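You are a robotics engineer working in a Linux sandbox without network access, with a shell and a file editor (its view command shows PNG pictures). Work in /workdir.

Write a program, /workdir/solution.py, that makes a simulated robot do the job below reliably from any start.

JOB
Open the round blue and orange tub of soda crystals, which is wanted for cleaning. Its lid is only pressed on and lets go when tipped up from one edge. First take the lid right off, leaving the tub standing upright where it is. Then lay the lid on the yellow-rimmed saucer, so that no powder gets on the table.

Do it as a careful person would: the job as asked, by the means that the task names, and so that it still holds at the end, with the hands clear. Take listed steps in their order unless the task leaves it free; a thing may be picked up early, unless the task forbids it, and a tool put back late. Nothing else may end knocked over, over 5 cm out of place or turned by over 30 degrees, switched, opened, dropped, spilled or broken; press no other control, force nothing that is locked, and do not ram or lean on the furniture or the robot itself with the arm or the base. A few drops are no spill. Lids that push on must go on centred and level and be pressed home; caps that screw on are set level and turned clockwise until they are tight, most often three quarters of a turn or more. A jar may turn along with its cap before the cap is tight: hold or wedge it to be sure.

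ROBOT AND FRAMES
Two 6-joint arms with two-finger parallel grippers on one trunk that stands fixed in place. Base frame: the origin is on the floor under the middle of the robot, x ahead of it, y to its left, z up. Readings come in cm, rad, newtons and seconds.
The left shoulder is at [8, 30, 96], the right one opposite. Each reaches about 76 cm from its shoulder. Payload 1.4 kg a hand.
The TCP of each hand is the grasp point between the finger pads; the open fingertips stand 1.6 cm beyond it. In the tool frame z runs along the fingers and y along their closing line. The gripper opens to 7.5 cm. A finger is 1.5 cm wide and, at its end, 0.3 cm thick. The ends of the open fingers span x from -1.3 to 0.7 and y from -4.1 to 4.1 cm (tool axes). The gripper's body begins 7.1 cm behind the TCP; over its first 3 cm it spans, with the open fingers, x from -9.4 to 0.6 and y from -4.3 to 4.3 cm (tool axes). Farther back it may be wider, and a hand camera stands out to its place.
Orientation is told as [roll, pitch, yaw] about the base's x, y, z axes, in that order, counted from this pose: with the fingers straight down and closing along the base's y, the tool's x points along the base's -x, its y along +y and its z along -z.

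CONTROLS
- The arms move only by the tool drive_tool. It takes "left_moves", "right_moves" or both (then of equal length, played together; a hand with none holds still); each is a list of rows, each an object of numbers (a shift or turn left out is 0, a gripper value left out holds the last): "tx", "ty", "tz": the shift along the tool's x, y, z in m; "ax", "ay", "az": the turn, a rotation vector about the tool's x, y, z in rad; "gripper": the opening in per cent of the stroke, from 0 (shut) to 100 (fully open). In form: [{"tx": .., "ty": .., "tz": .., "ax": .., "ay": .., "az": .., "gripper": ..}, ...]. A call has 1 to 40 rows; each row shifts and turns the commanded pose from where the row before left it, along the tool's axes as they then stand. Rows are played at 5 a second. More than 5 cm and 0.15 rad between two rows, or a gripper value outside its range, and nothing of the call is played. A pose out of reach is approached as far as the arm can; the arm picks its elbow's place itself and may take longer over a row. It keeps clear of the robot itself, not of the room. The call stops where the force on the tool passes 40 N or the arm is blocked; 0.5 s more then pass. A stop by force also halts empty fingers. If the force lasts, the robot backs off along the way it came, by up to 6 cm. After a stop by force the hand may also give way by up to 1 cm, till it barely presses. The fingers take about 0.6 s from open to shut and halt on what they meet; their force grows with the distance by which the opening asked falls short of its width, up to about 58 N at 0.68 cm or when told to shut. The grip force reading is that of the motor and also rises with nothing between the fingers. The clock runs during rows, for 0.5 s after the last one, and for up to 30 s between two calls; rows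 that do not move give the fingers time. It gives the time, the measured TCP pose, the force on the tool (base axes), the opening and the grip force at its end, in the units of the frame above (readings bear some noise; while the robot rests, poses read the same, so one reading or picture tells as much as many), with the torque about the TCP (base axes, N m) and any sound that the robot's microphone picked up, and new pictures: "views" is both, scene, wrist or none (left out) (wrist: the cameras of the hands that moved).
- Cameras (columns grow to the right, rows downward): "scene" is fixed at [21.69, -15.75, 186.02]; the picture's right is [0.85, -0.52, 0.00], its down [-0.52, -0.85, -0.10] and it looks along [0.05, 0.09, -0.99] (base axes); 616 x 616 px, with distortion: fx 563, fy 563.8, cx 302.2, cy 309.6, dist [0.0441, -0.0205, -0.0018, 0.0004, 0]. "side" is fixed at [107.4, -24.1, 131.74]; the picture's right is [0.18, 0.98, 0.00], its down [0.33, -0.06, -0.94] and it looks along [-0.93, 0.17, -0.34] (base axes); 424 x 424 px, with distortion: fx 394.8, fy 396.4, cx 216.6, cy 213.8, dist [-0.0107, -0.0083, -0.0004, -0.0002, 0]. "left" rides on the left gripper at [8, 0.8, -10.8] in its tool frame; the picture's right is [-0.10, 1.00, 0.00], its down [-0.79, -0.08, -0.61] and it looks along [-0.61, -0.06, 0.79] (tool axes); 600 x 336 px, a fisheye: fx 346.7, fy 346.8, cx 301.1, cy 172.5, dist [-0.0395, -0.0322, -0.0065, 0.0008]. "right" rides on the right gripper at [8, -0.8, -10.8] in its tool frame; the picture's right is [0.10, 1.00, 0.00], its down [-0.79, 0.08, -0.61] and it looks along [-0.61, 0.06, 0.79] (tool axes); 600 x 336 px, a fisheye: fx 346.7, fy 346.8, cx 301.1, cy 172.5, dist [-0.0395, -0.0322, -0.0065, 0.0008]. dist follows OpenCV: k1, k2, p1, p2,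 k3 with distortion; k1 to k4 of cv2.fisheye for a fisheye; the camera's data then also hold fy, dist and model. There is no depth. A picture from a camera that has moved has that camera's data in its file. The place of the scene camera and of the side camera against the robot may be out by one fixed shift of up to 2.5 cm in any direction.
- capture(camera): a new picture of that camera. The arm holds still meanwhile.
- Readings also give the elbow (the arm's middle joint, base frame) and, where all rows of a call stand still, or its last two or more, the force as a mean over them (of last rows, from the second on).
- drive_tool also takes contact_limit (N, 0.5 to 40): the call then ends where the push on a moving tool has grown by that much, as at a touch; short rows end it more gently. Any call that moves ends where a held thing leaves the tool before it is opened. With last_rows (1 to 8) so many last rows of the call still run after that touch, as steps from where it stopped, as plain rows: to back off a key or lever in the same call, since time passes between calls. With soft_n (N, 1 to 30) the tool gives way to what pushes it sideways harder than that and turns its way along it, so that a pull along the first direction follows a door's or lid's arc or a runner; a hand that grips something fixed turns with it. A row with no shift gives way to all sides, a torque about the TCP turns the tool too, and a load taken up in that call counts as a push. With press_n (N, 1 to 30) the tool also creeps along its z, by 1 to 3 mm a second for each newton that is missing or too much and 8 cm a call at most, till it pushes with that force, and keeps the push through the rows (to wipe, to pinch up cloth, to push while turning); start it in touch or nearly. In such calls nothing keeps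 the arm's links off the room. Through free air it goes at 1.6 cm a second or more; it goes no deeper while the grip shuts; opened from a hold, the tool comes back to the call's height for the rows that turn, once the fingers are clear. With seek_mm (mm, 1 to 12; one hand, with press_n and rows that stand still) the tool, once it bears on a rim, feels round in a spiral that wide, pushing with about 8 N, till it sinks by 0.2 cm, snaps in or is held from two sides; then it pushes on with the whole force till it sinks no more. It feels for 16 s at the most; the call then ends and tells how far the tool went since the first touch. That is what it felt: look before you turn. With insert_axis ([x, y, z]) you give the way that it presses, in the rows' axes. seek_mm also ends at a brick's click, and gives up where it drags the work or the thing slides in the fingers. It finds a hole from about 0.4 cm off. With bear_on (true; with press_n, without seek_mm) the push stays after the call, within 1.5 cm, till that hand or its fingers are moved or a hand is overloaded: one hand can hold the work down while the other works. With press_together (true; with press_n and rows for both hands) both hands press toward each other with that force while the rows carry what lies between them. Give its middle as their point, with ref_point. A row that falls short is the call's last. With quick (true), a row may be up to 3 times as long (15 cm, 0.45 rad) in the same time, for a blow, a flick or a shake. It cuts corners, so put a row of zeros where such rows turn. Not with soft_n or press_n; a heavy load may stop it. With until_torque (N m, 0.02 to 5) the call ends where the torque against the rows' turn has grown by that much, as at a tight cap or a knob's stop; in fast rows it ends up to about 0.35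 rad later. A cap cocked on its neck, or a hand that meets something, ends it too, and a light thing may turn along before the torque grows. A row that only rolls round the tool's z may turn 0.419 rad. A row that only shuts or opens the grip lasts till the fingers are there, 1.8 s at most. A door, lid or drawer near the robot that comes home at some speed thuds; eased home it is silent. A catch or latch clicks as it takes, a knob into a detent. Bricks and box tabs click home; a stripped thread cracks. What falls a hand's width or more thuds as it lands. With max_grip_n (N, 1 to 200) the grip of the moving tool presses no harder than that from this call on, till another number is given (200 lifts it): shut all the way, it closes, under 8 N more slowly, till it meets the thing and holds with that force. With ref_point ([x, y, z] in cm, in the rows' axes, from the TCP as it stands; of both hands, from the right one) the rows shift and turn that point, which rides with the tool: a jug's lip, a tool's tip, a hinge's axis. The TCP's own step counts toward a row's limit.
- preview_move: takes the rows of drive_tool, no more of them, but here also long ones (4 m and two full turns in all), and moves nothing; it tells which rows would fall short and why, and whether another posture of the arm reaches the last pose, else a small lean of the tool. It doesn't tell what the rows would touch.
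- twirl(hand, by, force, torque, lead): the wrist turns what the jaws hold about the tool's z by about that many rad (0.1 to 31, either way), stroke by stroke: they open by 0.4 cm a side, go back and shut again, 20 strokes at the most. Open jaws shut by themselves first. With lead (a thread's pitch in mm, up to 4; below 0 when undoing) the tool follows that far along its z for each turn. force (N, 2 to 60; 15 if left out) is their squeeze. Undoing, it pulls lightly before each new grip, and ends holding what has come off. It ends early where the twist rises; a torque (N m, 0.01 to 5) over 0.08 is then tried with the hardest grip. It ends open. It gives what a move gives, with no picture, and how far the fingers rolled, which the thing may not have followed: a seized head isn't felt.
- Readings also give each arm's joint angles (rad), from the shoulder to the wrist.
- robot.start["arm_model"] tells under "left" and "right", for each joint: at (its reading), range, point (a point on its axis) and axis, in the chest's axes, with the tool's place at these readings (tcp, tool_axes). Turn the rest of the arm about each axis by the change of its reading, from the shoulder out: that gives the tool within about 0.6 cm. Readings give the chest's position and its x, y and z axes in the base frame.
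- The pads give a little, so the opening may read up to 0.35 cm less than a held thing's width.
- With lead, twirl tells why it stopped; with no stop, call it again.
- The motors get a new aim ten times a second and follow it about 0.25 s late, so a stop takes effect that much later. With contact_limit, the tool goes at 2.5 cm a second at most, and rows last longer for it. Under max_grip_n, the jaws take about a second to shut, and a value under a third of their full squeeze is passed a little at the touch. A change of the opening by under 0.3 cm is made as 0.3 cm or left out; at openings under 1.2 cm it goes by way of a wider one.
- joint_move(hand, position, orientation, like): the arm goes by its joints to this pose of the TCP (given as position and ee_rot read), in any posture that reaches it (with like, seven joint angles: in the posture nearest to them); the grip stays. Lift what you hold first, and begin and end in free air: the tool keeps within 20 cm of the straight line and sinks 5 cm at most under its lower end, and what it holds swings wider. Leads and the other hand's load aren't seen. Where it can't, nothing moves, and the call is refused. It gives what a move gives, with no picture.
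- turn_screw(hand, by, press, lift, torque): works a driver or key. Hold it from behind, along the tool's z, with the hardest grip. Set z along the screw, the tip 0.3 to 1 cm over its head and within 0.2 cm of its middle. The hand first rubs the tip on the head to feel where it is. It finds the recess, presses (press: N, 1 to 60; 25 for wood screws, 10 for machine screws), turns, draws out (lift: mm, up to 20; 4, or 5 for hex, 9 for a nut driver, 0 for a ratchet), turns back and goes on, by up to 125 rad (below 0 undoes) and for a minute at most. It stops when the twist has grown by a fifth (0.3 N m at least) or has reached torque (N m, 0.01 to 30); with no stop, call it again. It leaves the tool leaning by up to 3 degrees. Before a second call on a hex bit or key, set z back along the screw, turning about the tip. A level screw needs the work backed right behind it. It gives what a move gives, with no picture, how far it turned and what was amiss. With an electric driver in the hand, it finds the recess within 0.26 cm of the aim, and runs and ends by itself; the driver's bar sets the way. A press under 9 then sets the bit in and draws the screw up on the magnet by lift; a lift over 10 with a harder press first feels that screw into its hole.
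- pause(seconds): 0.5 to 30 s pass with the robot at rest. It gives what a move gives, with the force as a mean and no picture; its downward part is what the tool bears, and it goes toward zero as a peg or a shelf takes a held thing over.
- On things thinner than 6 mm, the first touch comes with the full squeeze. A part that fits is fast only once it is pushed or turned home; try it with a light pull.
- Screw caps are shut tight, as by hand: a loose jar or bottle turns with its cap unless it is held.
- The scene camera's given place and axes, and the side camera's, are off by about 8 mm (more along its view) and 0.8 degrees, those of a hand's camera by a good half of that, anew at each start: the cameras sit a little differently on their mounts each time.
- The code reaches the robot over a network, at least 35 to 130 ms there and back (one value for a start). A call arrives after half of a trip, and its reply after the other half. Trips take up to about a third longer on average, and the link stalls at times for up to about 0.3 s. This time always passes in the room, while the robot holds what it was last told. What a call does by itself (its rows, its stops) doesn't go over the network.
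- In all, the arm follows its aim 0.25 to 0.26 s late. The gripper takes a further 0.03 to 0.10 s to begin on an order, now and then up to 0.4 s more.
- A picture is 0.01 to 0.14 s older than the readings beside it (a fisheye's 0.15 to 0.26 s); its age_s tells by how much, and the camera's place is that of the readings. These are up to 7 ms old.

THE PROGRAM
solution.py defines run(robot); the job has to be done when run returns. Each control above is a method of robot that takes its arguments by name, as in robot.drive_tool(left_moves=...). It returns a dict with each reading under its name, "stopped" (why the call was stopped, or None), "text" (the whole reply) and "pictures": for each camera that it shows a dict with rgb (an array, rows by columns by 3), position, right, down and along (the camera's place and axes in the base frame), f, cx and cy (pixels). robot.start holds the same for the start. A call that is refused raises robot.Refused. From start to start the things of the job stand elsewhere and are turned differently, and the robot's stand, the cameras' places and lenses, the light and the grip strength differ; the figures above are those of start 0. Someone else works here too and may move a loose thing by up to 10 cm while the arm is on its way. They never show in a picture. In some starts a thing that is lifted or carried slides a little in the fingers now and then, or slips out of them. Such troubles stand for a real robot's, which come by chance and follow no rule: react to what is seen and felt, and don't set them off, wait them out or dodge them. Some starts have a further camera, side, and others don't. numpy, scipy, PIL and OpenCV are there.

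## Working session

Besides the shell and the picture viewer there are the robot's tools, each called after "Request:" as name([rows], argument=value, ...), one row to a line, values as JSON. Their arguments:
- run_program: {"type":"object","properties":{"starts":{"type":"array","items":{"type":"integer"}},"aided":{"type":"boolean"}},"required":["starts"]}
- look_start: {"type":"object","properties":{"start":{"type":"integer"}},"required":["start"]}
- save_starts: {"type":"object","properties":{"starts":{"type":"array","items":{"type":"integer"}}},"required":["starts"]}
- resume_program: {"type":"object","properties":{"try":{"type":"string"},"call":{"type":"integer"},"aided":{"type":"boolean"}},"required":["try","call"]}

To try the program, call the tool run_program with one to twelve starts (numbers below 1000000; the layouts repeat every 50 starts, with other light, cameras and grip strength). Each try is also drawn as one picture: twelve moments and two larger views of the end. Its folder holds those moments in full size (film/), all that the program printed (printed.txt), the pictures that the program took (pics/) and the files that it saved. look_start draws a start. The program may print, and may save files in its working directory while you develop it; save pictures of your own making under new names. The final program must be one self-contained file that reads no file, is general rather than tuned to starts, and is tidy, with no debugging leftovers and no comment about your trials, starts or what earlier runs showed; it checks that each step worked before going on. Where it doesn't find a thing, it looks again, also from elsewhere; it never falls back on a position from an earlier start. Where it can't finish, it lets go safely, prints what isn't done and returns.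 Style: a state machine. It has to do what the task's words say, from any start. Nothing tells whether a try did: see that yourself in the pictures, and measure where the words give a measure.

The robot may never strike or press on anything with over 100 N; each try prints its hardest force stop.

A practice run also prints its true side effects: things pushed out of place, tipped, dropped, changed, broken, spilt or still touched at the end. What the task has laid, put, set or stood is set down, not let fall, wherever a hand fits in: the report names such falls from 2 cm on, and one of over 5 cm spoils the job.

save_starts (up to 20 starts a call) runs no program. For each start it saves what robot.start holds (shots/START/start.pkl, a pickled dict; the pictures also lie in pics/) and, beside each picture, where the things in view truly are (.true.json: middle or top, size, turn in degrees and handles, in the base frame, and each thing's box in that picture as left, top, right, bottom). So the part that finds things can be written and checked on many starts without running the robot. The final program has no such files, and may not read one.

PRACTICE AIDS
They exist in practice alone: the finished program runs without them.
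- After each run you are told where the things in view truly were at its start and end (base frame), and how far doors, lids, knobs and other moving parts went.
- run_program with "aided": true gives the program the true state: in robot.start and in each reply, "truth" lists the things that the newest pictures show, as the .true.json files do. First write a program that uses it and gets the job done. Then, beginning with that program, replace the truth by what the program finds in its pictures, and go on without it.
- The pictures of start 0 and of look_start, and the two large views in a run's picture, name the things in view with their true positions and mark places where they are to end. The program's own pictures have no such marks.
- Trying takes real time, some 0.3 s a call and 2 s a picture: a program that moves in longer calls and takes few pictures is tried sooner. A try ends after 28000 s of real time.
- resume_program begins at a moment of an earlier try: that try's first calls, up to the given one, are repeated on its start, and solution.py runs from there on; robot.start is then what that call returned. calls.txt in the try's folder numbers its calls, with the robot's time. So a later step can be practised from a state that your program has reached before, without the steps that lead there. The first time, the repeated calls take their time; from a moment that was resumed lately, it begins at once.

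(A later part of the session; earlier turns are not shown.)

View /workdir/v/a.png

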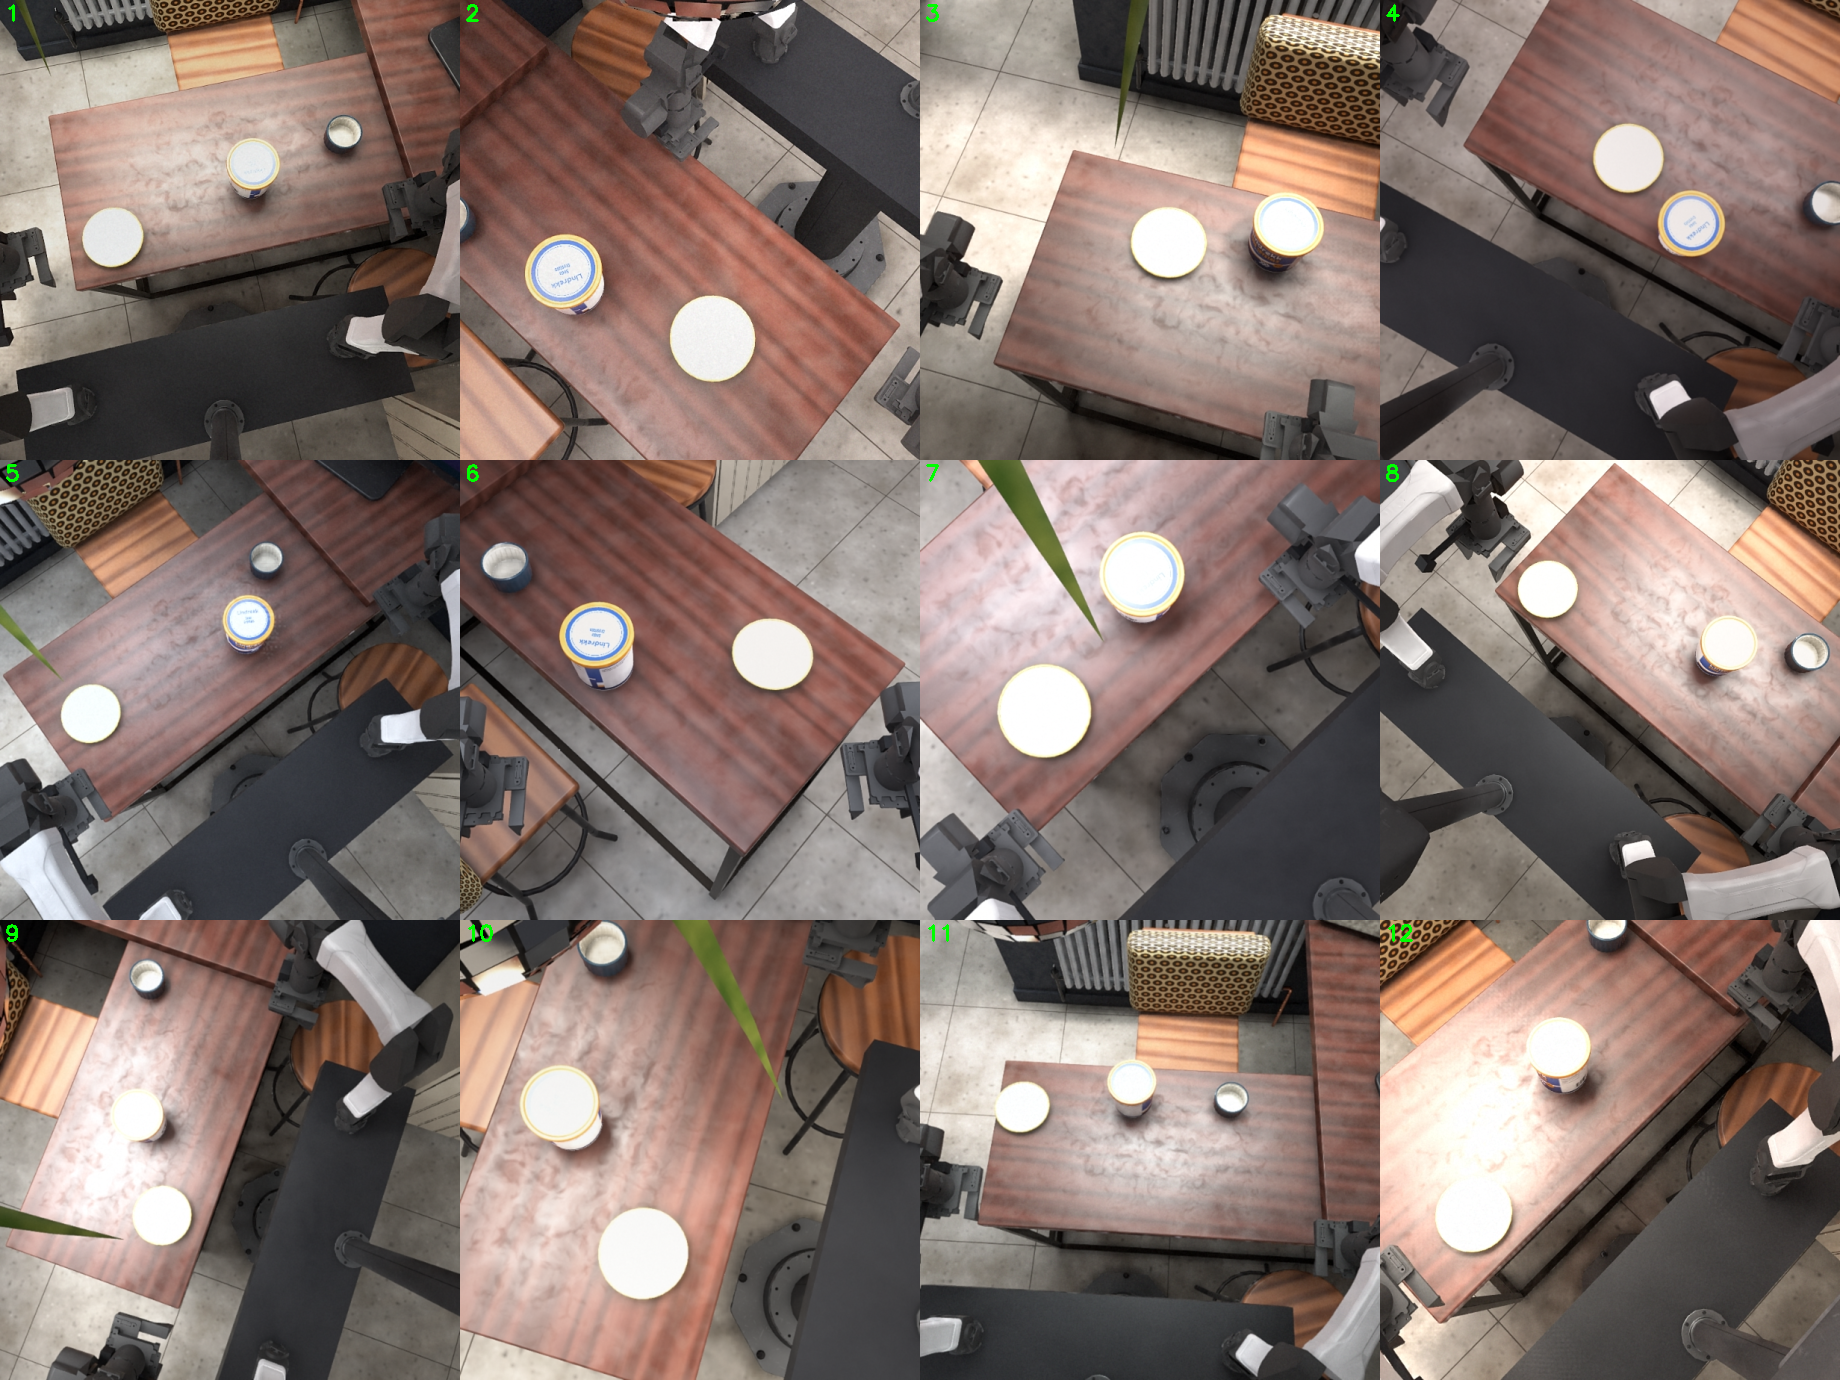

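View /workdir/v/b.png

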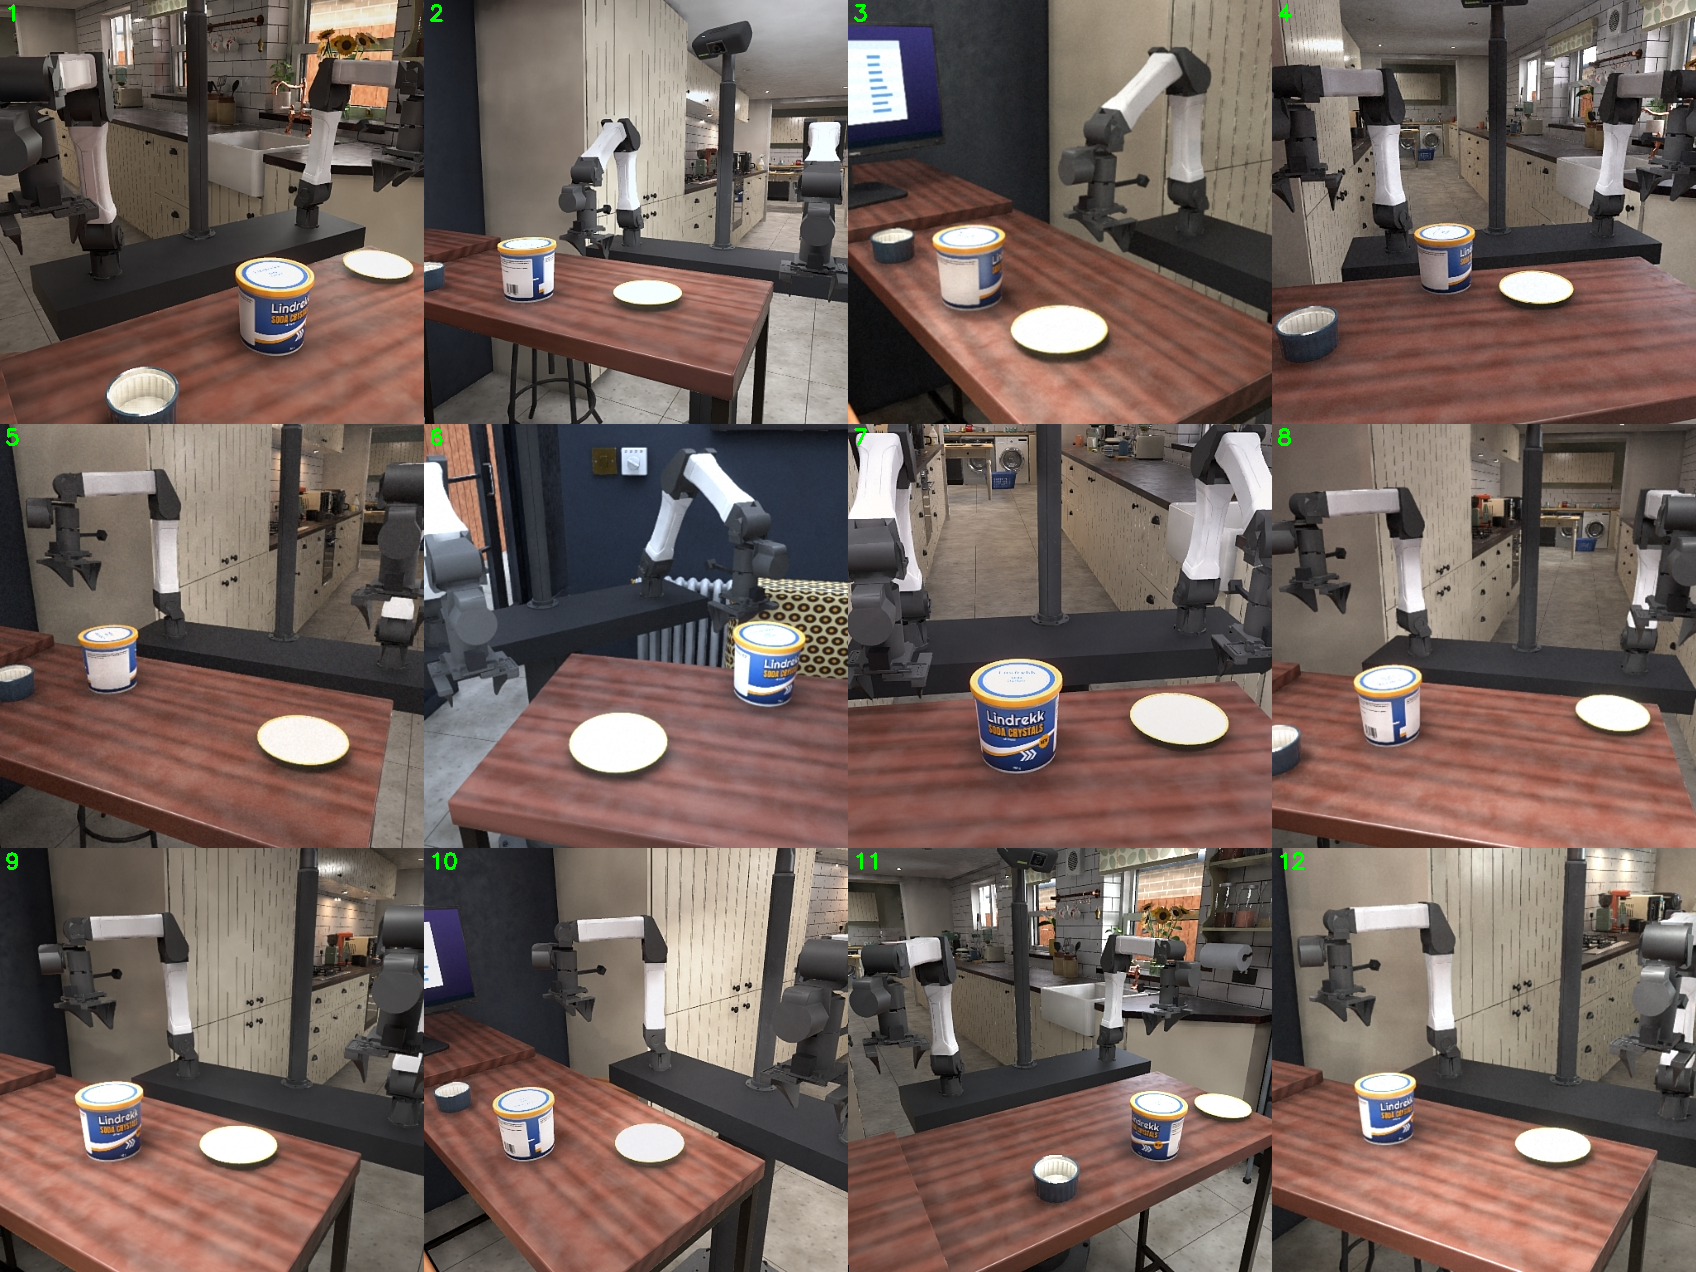

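```bash
cd /workdir; python3 - <<'E'
import pickle,json,cv2,numpy as np
from PIL import Image
ims=[]
for i,c in [(7,'side'),(15,'side'),(26,'side'),(7,'left'),(13,'right'),(22,'right'),(4,'right'),(30,'right')]:
    s=pickle.load(open(f'shots/{i}/start.pkl','rb'))
    im=s['pictures'][c]['rgb']
    if c=='side':
        t=json.load(open(f'shots/{i}/pics/000_{c}.true.json'))['things']
        b=[x for x in t if x['name']=='lid'][0]['box']
        cx=(b[0]+b[2])//2; cy=b[3]+15
        im=im[max(0,cy-70):cy+70,max(0,cx-70):cx+70]
        ims.append(cv2.resize(im,(600,600),interpolation=cv2.INTER_CUBIC))
    else: ims.append(im)
Image.fromarray(np.vstack([np.hstack(ims[:3]),np.hstack(ims[3:6]),np.hstack([ims[6],ims[7],ims[7]*0])])).save('v/a.png')
E
```

```text
(no output)
```

View /workdir/v/a.png

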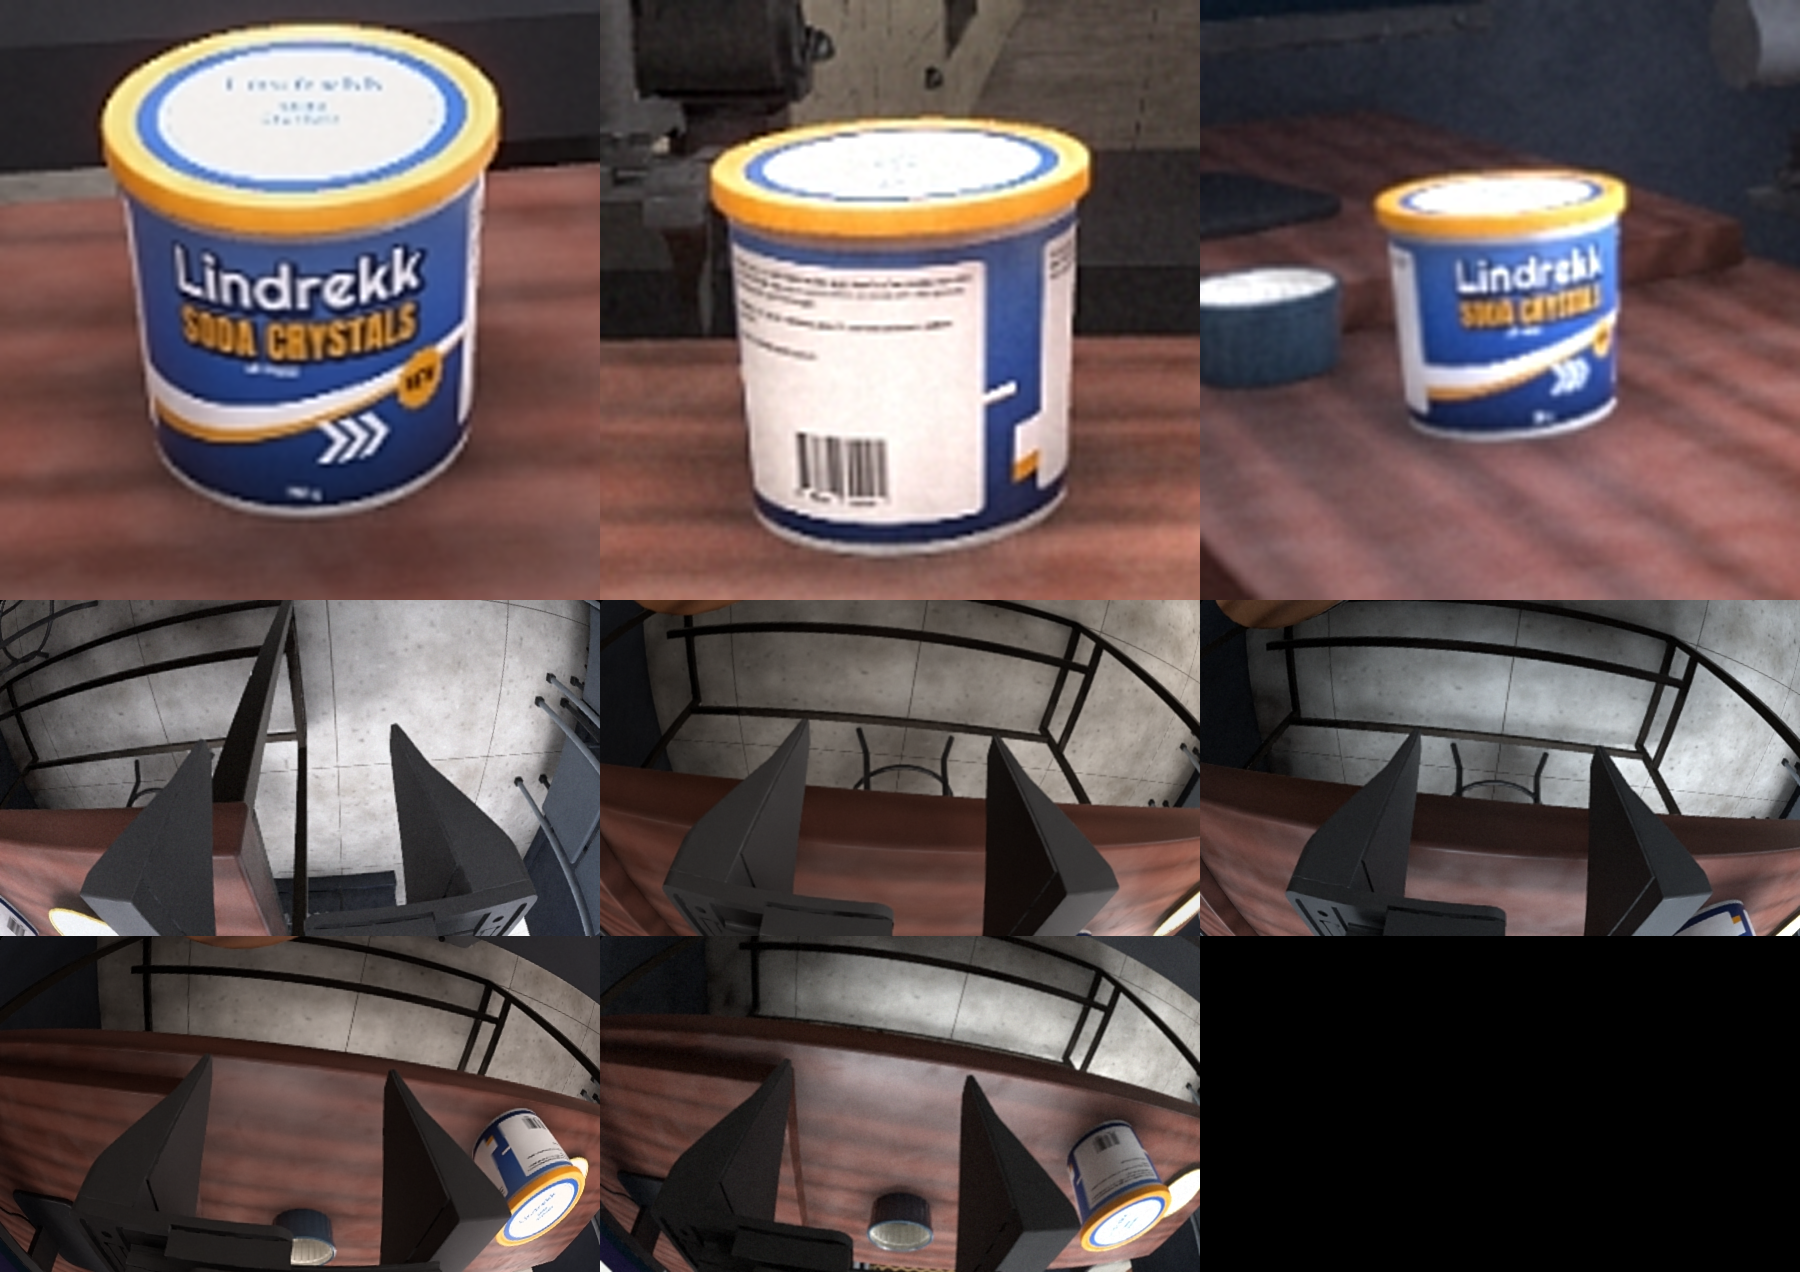

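```bash
cd /workdir; mkdir -p dev; cat > dev/lib.py <<'E'
import numpy as np, cv2, pickle
from scipy.spatial.transform import Rotation as Rot
from scipy.optimize import least_squares
np.set_printoptions(precision=2, suppress=True, linewidth=160)
R0 = np.diag([-1.0, 1.0, -1.0])
UP = np.array([0, 0, 1.0])
def rot(v): return cv2.Rodrigues(np.asarray(v, float))[0]
def rvec(R): return Rot.from_matrix(R).as_rotvec()
def rpy2R(e): return Rot.from_euler('xyz', e).as_matrix() @ R0
def R2rpy(R): return Rot.from_matrix(R @ R0.T).as_euler('xyz')
def unit(v): v = np.asarray(v, float); return v / np.linalg.norm(v)
J = [0, 1, 3, 4, 5, 6]
class Kin:
    def __init__(s, start, hand):
        m = start['arm_model'][hand]
        c = np.array(start['chest position']); A = np.array(start['chest axes']).T
        s.at = np.array(m['at'])[J]
        s.ax = np.array([unit(A @ np.array(m['axis'][j])) for j in J])
        s.pt = np.array([c + A @ np.array(m['point'][j]) for j in J])
        s.lo, s.hi = np.array(m['range'])[J].T
        s.p = c + A @ np.array(m['tcp'])
        s.R = Rot.from_matrix(A @ np.array(m['tool_axes']).T).as_matrix()
    def fk(s, q, full=False):
        R = np.eye(3); t = np.zeros(3); P = []; Ax = []
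        for i in range(6):
            P.append(R @ s.pt[i] + t); Ax.append(R @ s.ax[i])
            r = rot(s.ax[i] * (q[i] - s.at[i]))
            t = t + R @ (s.pt[i] - r @ s.pt[i]); R = R @ r
        if full: return R @ s.p + t, R @ s.R, np.array(P), np.array(Ax)
        return R @ s.p + t, R @ s.R
    def ik(s, p, R, q0, n=40):
        q = np.array(q0, float)
        for _ in range(n):
            a, B, P, Ax = s.fk(q, True)
            e = np.r_[(p - a) / 25, cv2.Rodrigues(R @ B.T)[0].ravel()]
            if np.abs(e).max() < 2e-4: return q
            Jm = np.vstack([np.cross(Ax, a - P).T / 25, Ax.T])
            d = np.linalg.solve(Jm.T @ Jm + 1e-3 * np.eye(6), Jm.T @ e)
            q = np.clip(q + d * min(1, 0.5 / np.abs(d).max()), s.lo, s.hi)
        return None
def side_R(az, pitch, sgn):
    """fingers point along azimuth az, pitched down; tool y up (sgn=1) or down"""
    z = np.array([np.cos(az) * np.cos(pitch), np.sin(az) * np.cos(pitch), -np.sin(pitch)])
    y = sgn * unit(UP - z * z[2])
    return np.column_stack([np.cross(y, z), y, z])
def project(cam, P):
    P = np.atleast_2d(P) - cam['position']
    x, y, z = P @ cam['right'], P @ cam['down'], P @ cam['along']
    d = cam['dist']
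    if cam['model'] == 'fisheye':
        r = np.hypot(x, y) + 1e-9; t = np.arctan2(r, z); t2 = t * t
        k = t * (1 + t2 * (d[0] + t2 * (d[1] + t2 * (d[2] + t2 * d[3])))) / r
        u, v = x * k, y * k
    else:
        x, y = x / z, y / z; r2 = x * x + y * y
        k = 1 + r2 * (d[0] + r2 * (d[1] + r2 * d[4]))
        u = x * k + 2 * d[2] * x * y + d[3] * (r2 + 2 * x * x)
        v = y * k + d[2] * (r2 + 2 * y * y) + 2 * d[3] * x * y
    return np.column_stack([cam['f'] * u + cam['cx'], cam['fy'] * v + cam['cy']])
def rays(cam, uv):
    uv = np.asarray(uv, float).reshape(-1, 1, 2)
    K = np.array([[cam['f'], 0, cam['cx']], [0, cam['fy'], cam['cy']], [0, 0, 1]])
    d = np.array(cam['dist'], float)
    n = (cv2.fisheye.undistortPoints(uv, K, d) if cam['model'] == 'fisheye' else cv2.undistortPoints(uv, K, d)).reshape(-1, 2)
    r = n[:, :1] * cam['right'] + n[:, 1:] * cam['down'] + cam['along']
    return r / np.linalg.norm(r, axis=1, keepdims=True)
class Arm:
    def __init__(s, robot, hand):
        s.robot, s.hand = robot, hand
        s.kin = Kin(robot.start, hand)
        s.read(robot.start); s.cp, s.cR = s.p.copy(), s.R.copy()
    def read(s, r):
        h = s.hand; s.r = r
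        s.p = np.array(r[h + '_position']); s.R = rpy2R(r[h + '_ee_rot'])
        s.q = np.array(r[h + '_joint angles'])[J]
        s.F = np.array(r[h + '_wrist_force']); s.T = np.array(r[h + '_torque'])
        s.w = r[h + '_width']; s.gf = r[h + '_grip_force']
    def show(s, tag=''):
        print(f"{tag:10s} t={s.r['time_s']:.1f} {s.hand[0]} p", s.p, 'err', s.p - s.cp, 'rerr', np.degrees(rvec(s.R @ s.cR.T)), 'F', s.F, 'T', s.T, 'w', s.w, 'gf', s.gf, s.r['stopped'] or '', [l for l in s.r['text'].split('\n') if 'sound' in l.lower()] or '')
    def rows(s, poses, grip=None):
        out = []; p, R = s.cp, s.cR
        for a, B in poses:
            t = R.T @ (a - p) / 100; v = rvec(R.T @ B)
            row = dict(zip(('tx', 'ty', 'tz', 'ax', 'ay', 'az'), map(float, np.r_[t, v])))
            if grip is not None: row['gripper'] = float(grip)
            out.append(row); p, R = a, B
        return out
    def line(s, p, R=None, step=3.0, turn=0.12):
        R = s.cR if R is None else R; p = np.array(p, float)
        v = rvec(R @ s.cR.T)
        n = max(1, int(np.ceil(max(np.linalg.norm(p - s.cp) / step, np.linalg.norm(v) / turn))))
        return [(s.cp + (p - s.cp) * k / n, rot(v * k / n) @ s.cR) for k in range(1, n + 1)]
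    def play(s, poses, grip=None, views=None, **kw):
        for k in range(0, len(poses), 40):
            part = poses[k:k + 40]
            a = dict(kw); a[s.hand + '_moves'] = s.rows(part, grip)
            if views and k + 40 >= len(poses): a['views'] = views
            r = s.robot.drive_tool(**a); s.read(r); s.cp, s.cR = part[-1]
            if r['stopped']:
                s.cp, s.cR = s.p.copy(), s.R.copy(); break
        return r
    def go(s, p, R=None, step=3.0, turn=0.12, **kw): return s.play(s.line(p, R, step, turn), **kw)
    def grip(s, g, n=1, **kw): return s.play([(s.cp, s.cR)] * n, grip=g, **kw)
    def jgo(s, p, R, q0=None, **kw):
        q1 = s.kin.ik(np.array(p, float), R, s.q if q0 is None else q0)
        qa = s.kin.ik(s.cp, s.cR, s.q)
        if qa is None: qa = s.q
        n = 2
        while True:
            P = [s.kin.fk(qa + (q1 - qa) * k / n) for k in range(n + 1)]
            if all(np.linalg.norm(a[0] - b[0]) < 4 and np.linalg.norm(rvec(a[1] @ b[1].T)) < 0.13 for a, b in zip(P, P[1:])): break
            n += 2
        return s.play(P[1:], **kw)
def truth(r):
    t = r['truth']
    if isinstance(t, dict): t = t.get('things', t)
    return {x['name']: x for x in t}
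def save(name, r):
    pickle.dump(r, open(name + '.pkl', 'wb'))
E
cat > dev/t1.py <<'E'
import sys; sys.path.insert(0,'dev')
from lib import *
s=pickle.load(open('shots/7/start.pkl','rb'))
for h in ('left','right'):
    k=Kin(s,h); q=np.array(s[h+'_joint angles'])[J]
    p,R=k.fk(q); print(p,s[h+'_position'],R2rpy(R),s[h+'_ee_rot'])
    c=s['pictures'][h]; Rm=rpy2R(s[h+'_ee_rot']); pm=np.array(s[h+'_position'])
    print(Rm.T@(c['position']-pm), Rm.T@c['right'],Rm.T@c['down'],Rm.T@c['along'])
    tub=np.array([51.2,-11.1,99.2])
    for sg in (1,-1):
      for az in range(-120,121,20):
        R=side_R(np.radians(az),np.radians(10),sg)
        q1=k.ik(tub-R[:,2]*7,R,[0,0.5,1,0,1.57,0],100)
        if q1 is not None: print(h,sg,az,q1)
c=pickle.load(open('shots/0/start.pkl','rb')); cam=c['pictures']['right']
Rm=rpy2R(c['right_ee_rot']); pm=np.array(c['right_position'])
o=Rm.T@(cam['position']-pm)
for uv,y in [((395,140),3.75),((203,125),-3.75),((386,300),3.75),((188,290),-3.75)]:
    d=Rm.T@rays(cam,[uv])[0]; print(o+d*(y-o[1])/d[1])
E
python3 dev/t1.py
```

```text
[30.69 30.23 88.5 ] [30.69, 30.21, 88.53] [ 0.01 -0.01  0.  ] [0.005, -0.005, -0.002]
[  8.01   0.84 -10.77] [-0.1  1.  -0. ] [-0.79 -0.08 -0.61] [-0.61 -0.06  0.79]
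left 1 -80 [ 0.48  0.45  1.96 -0.56  0.67 -1.8 ]
left 1 -60 [ 0.66  0.35  2.16 -0.75  1.19 -1.64]
left 1 -40 [ 0.88  0.37  2.13 -0.75  1.75 -1.54]
left 1 -20 [ 1.04  0.52  1.88 -0.6   2.25 -1.43]
left 1 0 [ 1.12  0.76  1.42 -0.22  2.66 -1.23]
left -1 -100 [0.34 1.22 0.44 0.73 0.24 0.77]
left -1 -80 [ 0.37  0.69  1.55 -0.34  0.57  1.29]
left -1 -60 [ 0.46  0.47  1.96 -0.65  1.    1.46]
left -1 -40 [ 0.65  0.35  2.15 -0.76  1.52  1.56]
left -1 -20 [ 0.86  0.36  2.13 -0.72  2.08  1.67]
left -1 0 [ 1.03  0.49  1.89 -0.48  2.58  1.85]
[ 30.65 -29.81  88.45] [30.65, -29.81, 88.45] [ 0.   -0.    0.01] [0.005, -0.004, 0.009]
[  8.02  -0.88 -10.86] [ 0.1  1.  -0. ] [-0.79  0.08 -0.61] [-0.61  0.06  0.79]
right 1 -20 [ 0.81  0.12  2.37 -0.51  2.69  1.94]
right 1 0 [ 0.58 -0.04  2.62 -0.8   2.15  1.69]
right 1 20 [ 0.27 -0.05  2.65 -0.85  1.49  1.56]
right 1 40 [ 0.02  0.1   2.47 -0.77  0.9   1.43]
right 1 60 [-0.09  0.32  2.12 -0.47  0.46  1.21]
right 1 80 [-0.1   0.68  1.39  0.7   0.19  0.38]
right -1 -40 [0.89 0.95 0.9  1.39 2.97 0.09]
right -1 -20 [ 0.9   0.39  1.99 -0.31  2.77 -1.1 ]
right -1 0 [ 0.82  0.16  2.39 -0.72  2.37 -1.39]
right -1 20 [ 0.6  -0.03  2.62 -0.84  1.82 -1.53]
right -1 40 [ 0.29 -0.06  2.65 -0.82  1.17 -1.65]
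right -1 60 [ 0.03  0.07  2.46 -0.64  0.58 -1.84]
[1.25 3.75 0.57]
[ 1.45 -3.75  0.15]
[-3.2   3.75 -4.  ]
[-2.68 -3.75 -4.4 ]
```

```bash
cd /workdir; cat > dev/e1.py <<'E'
def run(robot):
    T = truth(robot.start); lid = np.array(T['lid']['centre'])
    L, Rr = Arm(robot, 'left'), Arm(robot, 'right')
    for a in (L, Rr):
        r = a.go(a.cp + [0, 0, 22]); a.show('up')
    print(r['text']); print(r.keys())
    az = np.radians(-40); R = side_R(az, np.radians(10), 1)
    u = np.array([np.cos(az), np.sin(az), 0])
    r = L.jgo(lid - u * 13 + [0, 0, 10], R, q0=[0.88, 0.37, 2.13, -0.75, 1.75, -1.54], views='both'); L.show('pre'); save('a', r)
    r = L.go(lid - u * 11, views='both'); L.show('pre2'); save('b', r)
    print(r['text'])
    r = L.grip(30, 3, views='both'); L.show('g30'); save('c', r)
    r = L.grip(0, 3, views='both'); L.show('g0'); save('d', r)
    r = L.grip(30, 3)
    az2 = np.radians(50); R2 = side_R(az2, np.radians(10), 1)
    # look with the right camera at the left hand
    target = lid - u * 10
    for nm, azc, el, dist in (('e', 70, 10, 22), ('f', 50, 55, 24)):
        z = side_R(np.radians(azc), np.radians(el), 1)[:, 2]
        dn = unit(UP - z * z[2]); rt = np.cross(dn, z)
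        C = np.column_stack([rt, dn, z])
        Ct = np.array([[0.10, 1.0, 0.0], [-0.79, 0.08, -0.61], [-0.61, 0.06, 0.79]]).T
        Rt = Rot.from_matrix(C @ Ct.T).as_matrix()
        p = target - z * dist * 1.3 - Rt @ np.array([8, -0.8, -10.8])
        q = Rr.kin.ik(p, Rt, Rr.q, 100); print(nm, p, q)
        if q is not None:
            r = Rr.jgo(p, Rt, views='both'); Rr.show(nm); save(nm, r)
E
cat dev/lib.py dev/e1.py > solution.py
```

```text
(no output)
```

Request:
run_program(starts=[7], aided=true)

```text
start 7: the program crashed; ended at 4 s after 3 calls; force stops 0; side effects: none; picture: runs/003_start7/film.png
truly, at the start (base frame, cm): soda crystals tub middle [51.2, -11.1, 94.0], turned 83.0 degrees; lid middle [51.2, -11.1, 99.2], turned 83.0 degrees; saucer middle [48.0, 12.2, 89.5], turned -131.0 degrees; ramekin middle [66.3, -42.0, 90.9], turned -90.0 degrees; round stool seat middle [14.0, -56.0, 64.3], turned to -0.0 degrees (shut -1350.0, open 4050.0)
truly, at the end (base frame, cm): soda crystals tub middle [51.2, -11.1, 94.0], turned 83.0 degrees; lid middle [51.2, -11.1, 99.2], turned 83.0 degrees; saucer middle [48.0, 12.2, 89.5], turned -131.0 degrees; ramekin middle [66.3, -42.0, 90.9], turned -90.0 degrees
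truly, parts that move: round stool seat turns from -1350 (shut) to 4050 (open) degrees: -0 at the start, -0 to -0 on the way, -0 at the end
-0.09 -7.09] rerr [-0.   -0.23  0.  ] F [-5.1 -0.9 -3.8] T [-0.02 -0.02 -0.01] w 7.5 gf 0.1  
up         t=3.5 r p [ 30.46 -29.8  103.26] err [-0.19  0.01 -7.19] rerr [-0.    0.23  0.  ] F [-6.2 -0.4 -5.1] T [ 0.01 -0.06 -0.02] w 7.5 gf 0.0  
time_s: 3.5
left_position: [30.56, 30.09, 103.44]
left_ee_rot: [0.005, -0.009, -0.002]
left_wrist_force: [-3.1, 0.8, -2.2]
left_torque: [-0.02, 0.0, -0.04]
left_width: 7.5
left_grip_force: 0.1
left_joint angles: [0.002, 0.079, 0.0, 1.525, 1.529, 1.576, -0.002]
left_elbow: [10.09, 29.99, 122.32]
right_position: [30.46, -29.8, 103.26]
right_ee_rot: [0.005, 0.0, 0.009]
right_wrist_force: [-6.2, -0.4, -5.1]
right_torque: [0.01, -0.06, -0.02]
right_width: 7.5
right_grip_force: 0.0
right_joint angles: [0.005, 0.08, 0.0, 1.532, 1.529, 1.566, -0.003]
right_elbow: [10.1, -30.0, 122.29]
right hand out of reach, approached as far as the arm can: row 6 (row 6: joint 4 at its end (1 is at the shoulder); short by 1.4 cm and 0.0 rad)
right joints allow a turn about the tool's z of: [2.094, -2.094]
chest position: [-0.0, -0.0, 95.99]
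chest axes: [[1.0, 0.0, 0.0], [0.0, 1.0, 0.0], [0.0, 0.0, 1.0]]
dict_keys(['stopped', 'text', 'time_s', 'left_position', 'left_ee_rot', 'left_wrist_force', 'left_torque', 'left_width', 'left_grip_force', 'left_joint angles', 'left_elbow', 'right_position', 'right_ee_rot', 'right_wrist_force', 'right_torque', 'right_width', 'right_grip_force', 'right_joint angles', 'right_elbow', 'right hand out of reach, approached as far as the arm can', "right joints allow a turn about the tool's z of", 'chest position', 'chest axes', 'truth', 'pictures'])
Traceback (most recent call last):
  File "solution.py", line 128, in run
    r = L.jgo(lid - u * 13 + [0, 0, 10], R, q0=[0.88, 0.37, 2.13, -0.75, 1.75, -1.54], views='both'); L.show('pre'); save('a', r)
  File "solution.py", line 113, in jgo
    return s.play(P[1:], **kw)
           ~~~~~~^^^^^^^^^^^^^
  File "solution.py", line 98, in play
    r = s.robot.drive_tool(**a); s.read(r); s.cp, s.cR = part[-1]
Refused: row 1 steps farther than a row can; nothing moved
```

```bash
cd /workdir; python3 - <<'E'
import re
s=open('dev/e1.py').read()
s=s.replace("r = a.go(a.cp + [0, 0, 22]); a.show('up')","r = a.jgo(*a.kin.fk([a.q[0], 0.0, 1.5, 1.0, 1.57, 0])); a.show('up')")
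s=s.replace("    print(r['text']); print(r.keys())\n","")
open('dev/e1.py','w').write(s)
E
cat dev/lib.py dev/e1.py > solution.py; python3 - <<'E'
import sys; sys.path.insert(0,'/workdir/dev')
from lib import *
s=pickle.load(open('/workdir/shots/7/start.pkl','rb'))
k=Kin(s,'left'); q0=np.array(s['left_joint angles'])[J]; q1=np.array([0,0,1.5,1.0,1.57,0])
for t in np.linspace(0,1,6): print(k.fk(q0+(q1-q0)*t)[0])
E
```

```text
[30.69 30.23 88.5 ]
[34.17 30.2  91.59]
[37.18 30.15 95.19]
[39.66 30.1  99.21]
[ 41.57  30.05 103.58]
[ 42.87  29.99 108.22]
```

Request:
run_program(starts=[7], aided=true)

```text
start 7: the program ran to its end; ended at 17 s after 8 calls; force stops 0; side effects: none; picture: runs/004_start7/film.png
truly, at the start (base frame, cm): soda crystals tub middle [51.2, -11.1, 94.0], turned 83.0 degrees; lid middle [51.2, -11.1, 99.2], turned 83.0 degrees; saucer middle [48.0, 12.2, 89.5], turned -131.0 degrees; ramekin middle [66.3, -42.0, 90.9], turned -90.0 degrees; round stool seat middle [14.0, -56.0, 64.3], turned to -0.0 degrees (shut -1350.0, open 4050.0)
truly, at the end (base frame, cm): soda crystals tub middle [51.2, -11.1, 94.0], turned 83.0 degrees; lid middle [51.2, -11.1, 99.2], turned 83.0 degrees; saucer middle [48.0, 12.2, 89.5], turned -131.0 degrees
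truly, parts that move: round stool seat turns from -1350 (shut) to 4050 (open) degrees: -0 at the start, -0 to -0 on the way, -0 at the end
up         t=2.2 l p [ 43.02  30.2  107.8 ] err [ 0.15  0.03 -0.42] rerr [0.22 0.44 0.1 ] F [ 3.8 -1.4  1.2] T [0.02 0.02 0.05] w 7.5 gf 0.1  
up         t=4.3 r p [ 42.85 -29.73 107.6 ] err [-0.02  0.07 -0.62] rerr [0.14 0.89 0.22] F [-3.1 -0.5 -4.8] T [ 0.   -0.1   0.02] w 7.5 gf 0.0  
pre        t=8.9 l p [ 41.36  -2.76 108.68] err [ 0.12 -0.02 -0.52] rerr [ 0.39  0.74 -0.01] F [ 0.6 -0.1  0.7] T [0.03 0.12 0.  ] w 7.5 gf 0.1  
pre2       t=10.3 l p [42.75 -4.12 99.82] err [-0.02 -0.09  0.62] rerr [-0.72 -0.05  0.17] F [-3.7  0.9  3.5] T [0.07 0.11 0.08] w 7.5 gf 0.0  
time_s: 10.3
left_position: [42.75, -4.12, 99.82]
left_ee_rot: [1.405, -0.009, -2.266]
left_wrist_force: [-3.7, 0.9, 3.5]
left_torque: [0.07, 0.11, 0.08]
left_width: 7.5
left_grip_force: 0.0
left_joint angles: [0.902, 0.269, 0.0, 2.313, -0.841, 1.775, -1.527]
left_elbow: [11.59, 22.89, 121.49]
right_position: [42.87, -29.76, 107.63]
right_ee_rot: [0.004, -0.629, 0.005]
right_wrist_force: [0.6, 0.2, -1.0]
right_torque: [-0.01, 0.0, 0.01]
right_width: 7.5
right_grip_force: 0.2
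right_joint angles: [0.005, 0.005, 0.0, 1.511, 0.995, 1.566, -0.002]
right_elbow: [8.2, -30.0, 122.39]
left joints allow a turn about the tool's z of: [0.524, -3.491]
chest position: [-0.0, -0.0, 95.99]
chest axes: [[1.0, 0.0, 0.0], [0.0, 1.0, 0.0], [0.0, 0.0, 1.0]]
g30        t=11.9 l p [42.7  -4.15 99.81] err [-0.07 -0.12  0.61] rerr [-0.72 -0.05  0.28] F [-0.4  1.   2.7] T [-0.03  0.07  0.01] w 2.25 gf 0.0  
g0         t=13.3 l p [42.72 -4.12 99.8 ] err [-0.05 -0.09  0.6 ] rerr [-0.64  0.03  0.28] F [-1.   1.2  1.6] T [0.   0.06 0.08] w 0.0 gf 38.7  
e [ 38.42 -18.72 101.6 ] [ 0.12  0.01  1.75  0.99  0.93 -0.87]
e          t=17.2 r p [ 38.71 -18.92 102.04] err [ 0.29 -0.2   0.44] rerr [-0.31 -0.95 -0.56] F [ 0.8 -1.4  2.5] T [-0.05  0.04 -0.08] w 7.5 gf 0.0  
f [ 36.87 -12.61 113.59] None
```

```bash
cd /workdir; ls runs/004_start7 runs/004_start7/pics; cat runs/004_start7/calls.txt | cut -c1-200; cat > mont.py <<'E'
import sys,cv2,numpy as np
out=sys.argv[1]; nc=int(sys.argv[2]); W=int(sys.argv[3])
ims=[]
for f in sys.argv[4:]:
    crop=None
    if ':' in f: f,c=f.split(':'); crop=[int(x) for x in c.split(',')]
    im=cv2.imread(f)
    if crop: im=im[crop[1]:crop[3],crop[0]:crop[2]]
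    im=cv2.resize(im,(W,int(W*im.shape[0]/im.shape[1])),interpolation=cv2.INTER_CUBIC if W>im.shape[1] else cv2.INTER_AREA)
    cv2.putText(im,f.split('/')[-1][:-4],(5,15),0,0.5,(0,255,0),1); ims.append(im)
rows=[]
for k in range(0,len(ims),nc):
    r=ims[k:k+nc]; H=max(i.shape[0] for i in r)
    r=np.hstack([np.pad(i,((0,H-i.shape[0]),(0,0),(0,0))) for i in r]); rows.append(np.pad(r,((0,0),(0,nc*W-r.shape[1]),(0,0))))
cv2.imwrite(out,np.vstack(rows))
E
```

```text
runs/004_start7:
a.pkl
b.pkl
c.pkl
calls.txt
d.pkl
e.pkl
film
film.png
pics
printed.txt
solution.py

runs/004_start7/pics:
000_left.json
000_left.png
000_right.json
000_right.png
000_scene.json
000_scene.png
000_side.json
000_side.png
003_left.json
003_left.png
003_scene.json
003_scene.png
004_left.json
004_left.png
004_scene.json
004_scene.png
005_left.json
005_left.png
005_scene.json
005_scene.png
006_left.json
006_left.png
006_scene.json
006_scene.png
008_right.json
008_right.png
008_scene.json
008_scene.png
1 2.2 s drive_tool
2 4.3 s drive_tool
3 8.9 s drive_tool
4 10.3 s drive_tool
5 11.9 s drive_tool
6 13.3 s drive_tool
7 14.7 s drive_tool
8 17.2 s drive_tool
```

```bash
cd /workdir; P=runs/004_start7/pics; python3 mont.py v/a.png 2 900 $P/003_left.png $P/004_left.png $P/005_left.png $P/006_left.png $P/008_right.png $P/004_scene.png:0,0,616,400
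```

```text
(no output)
```

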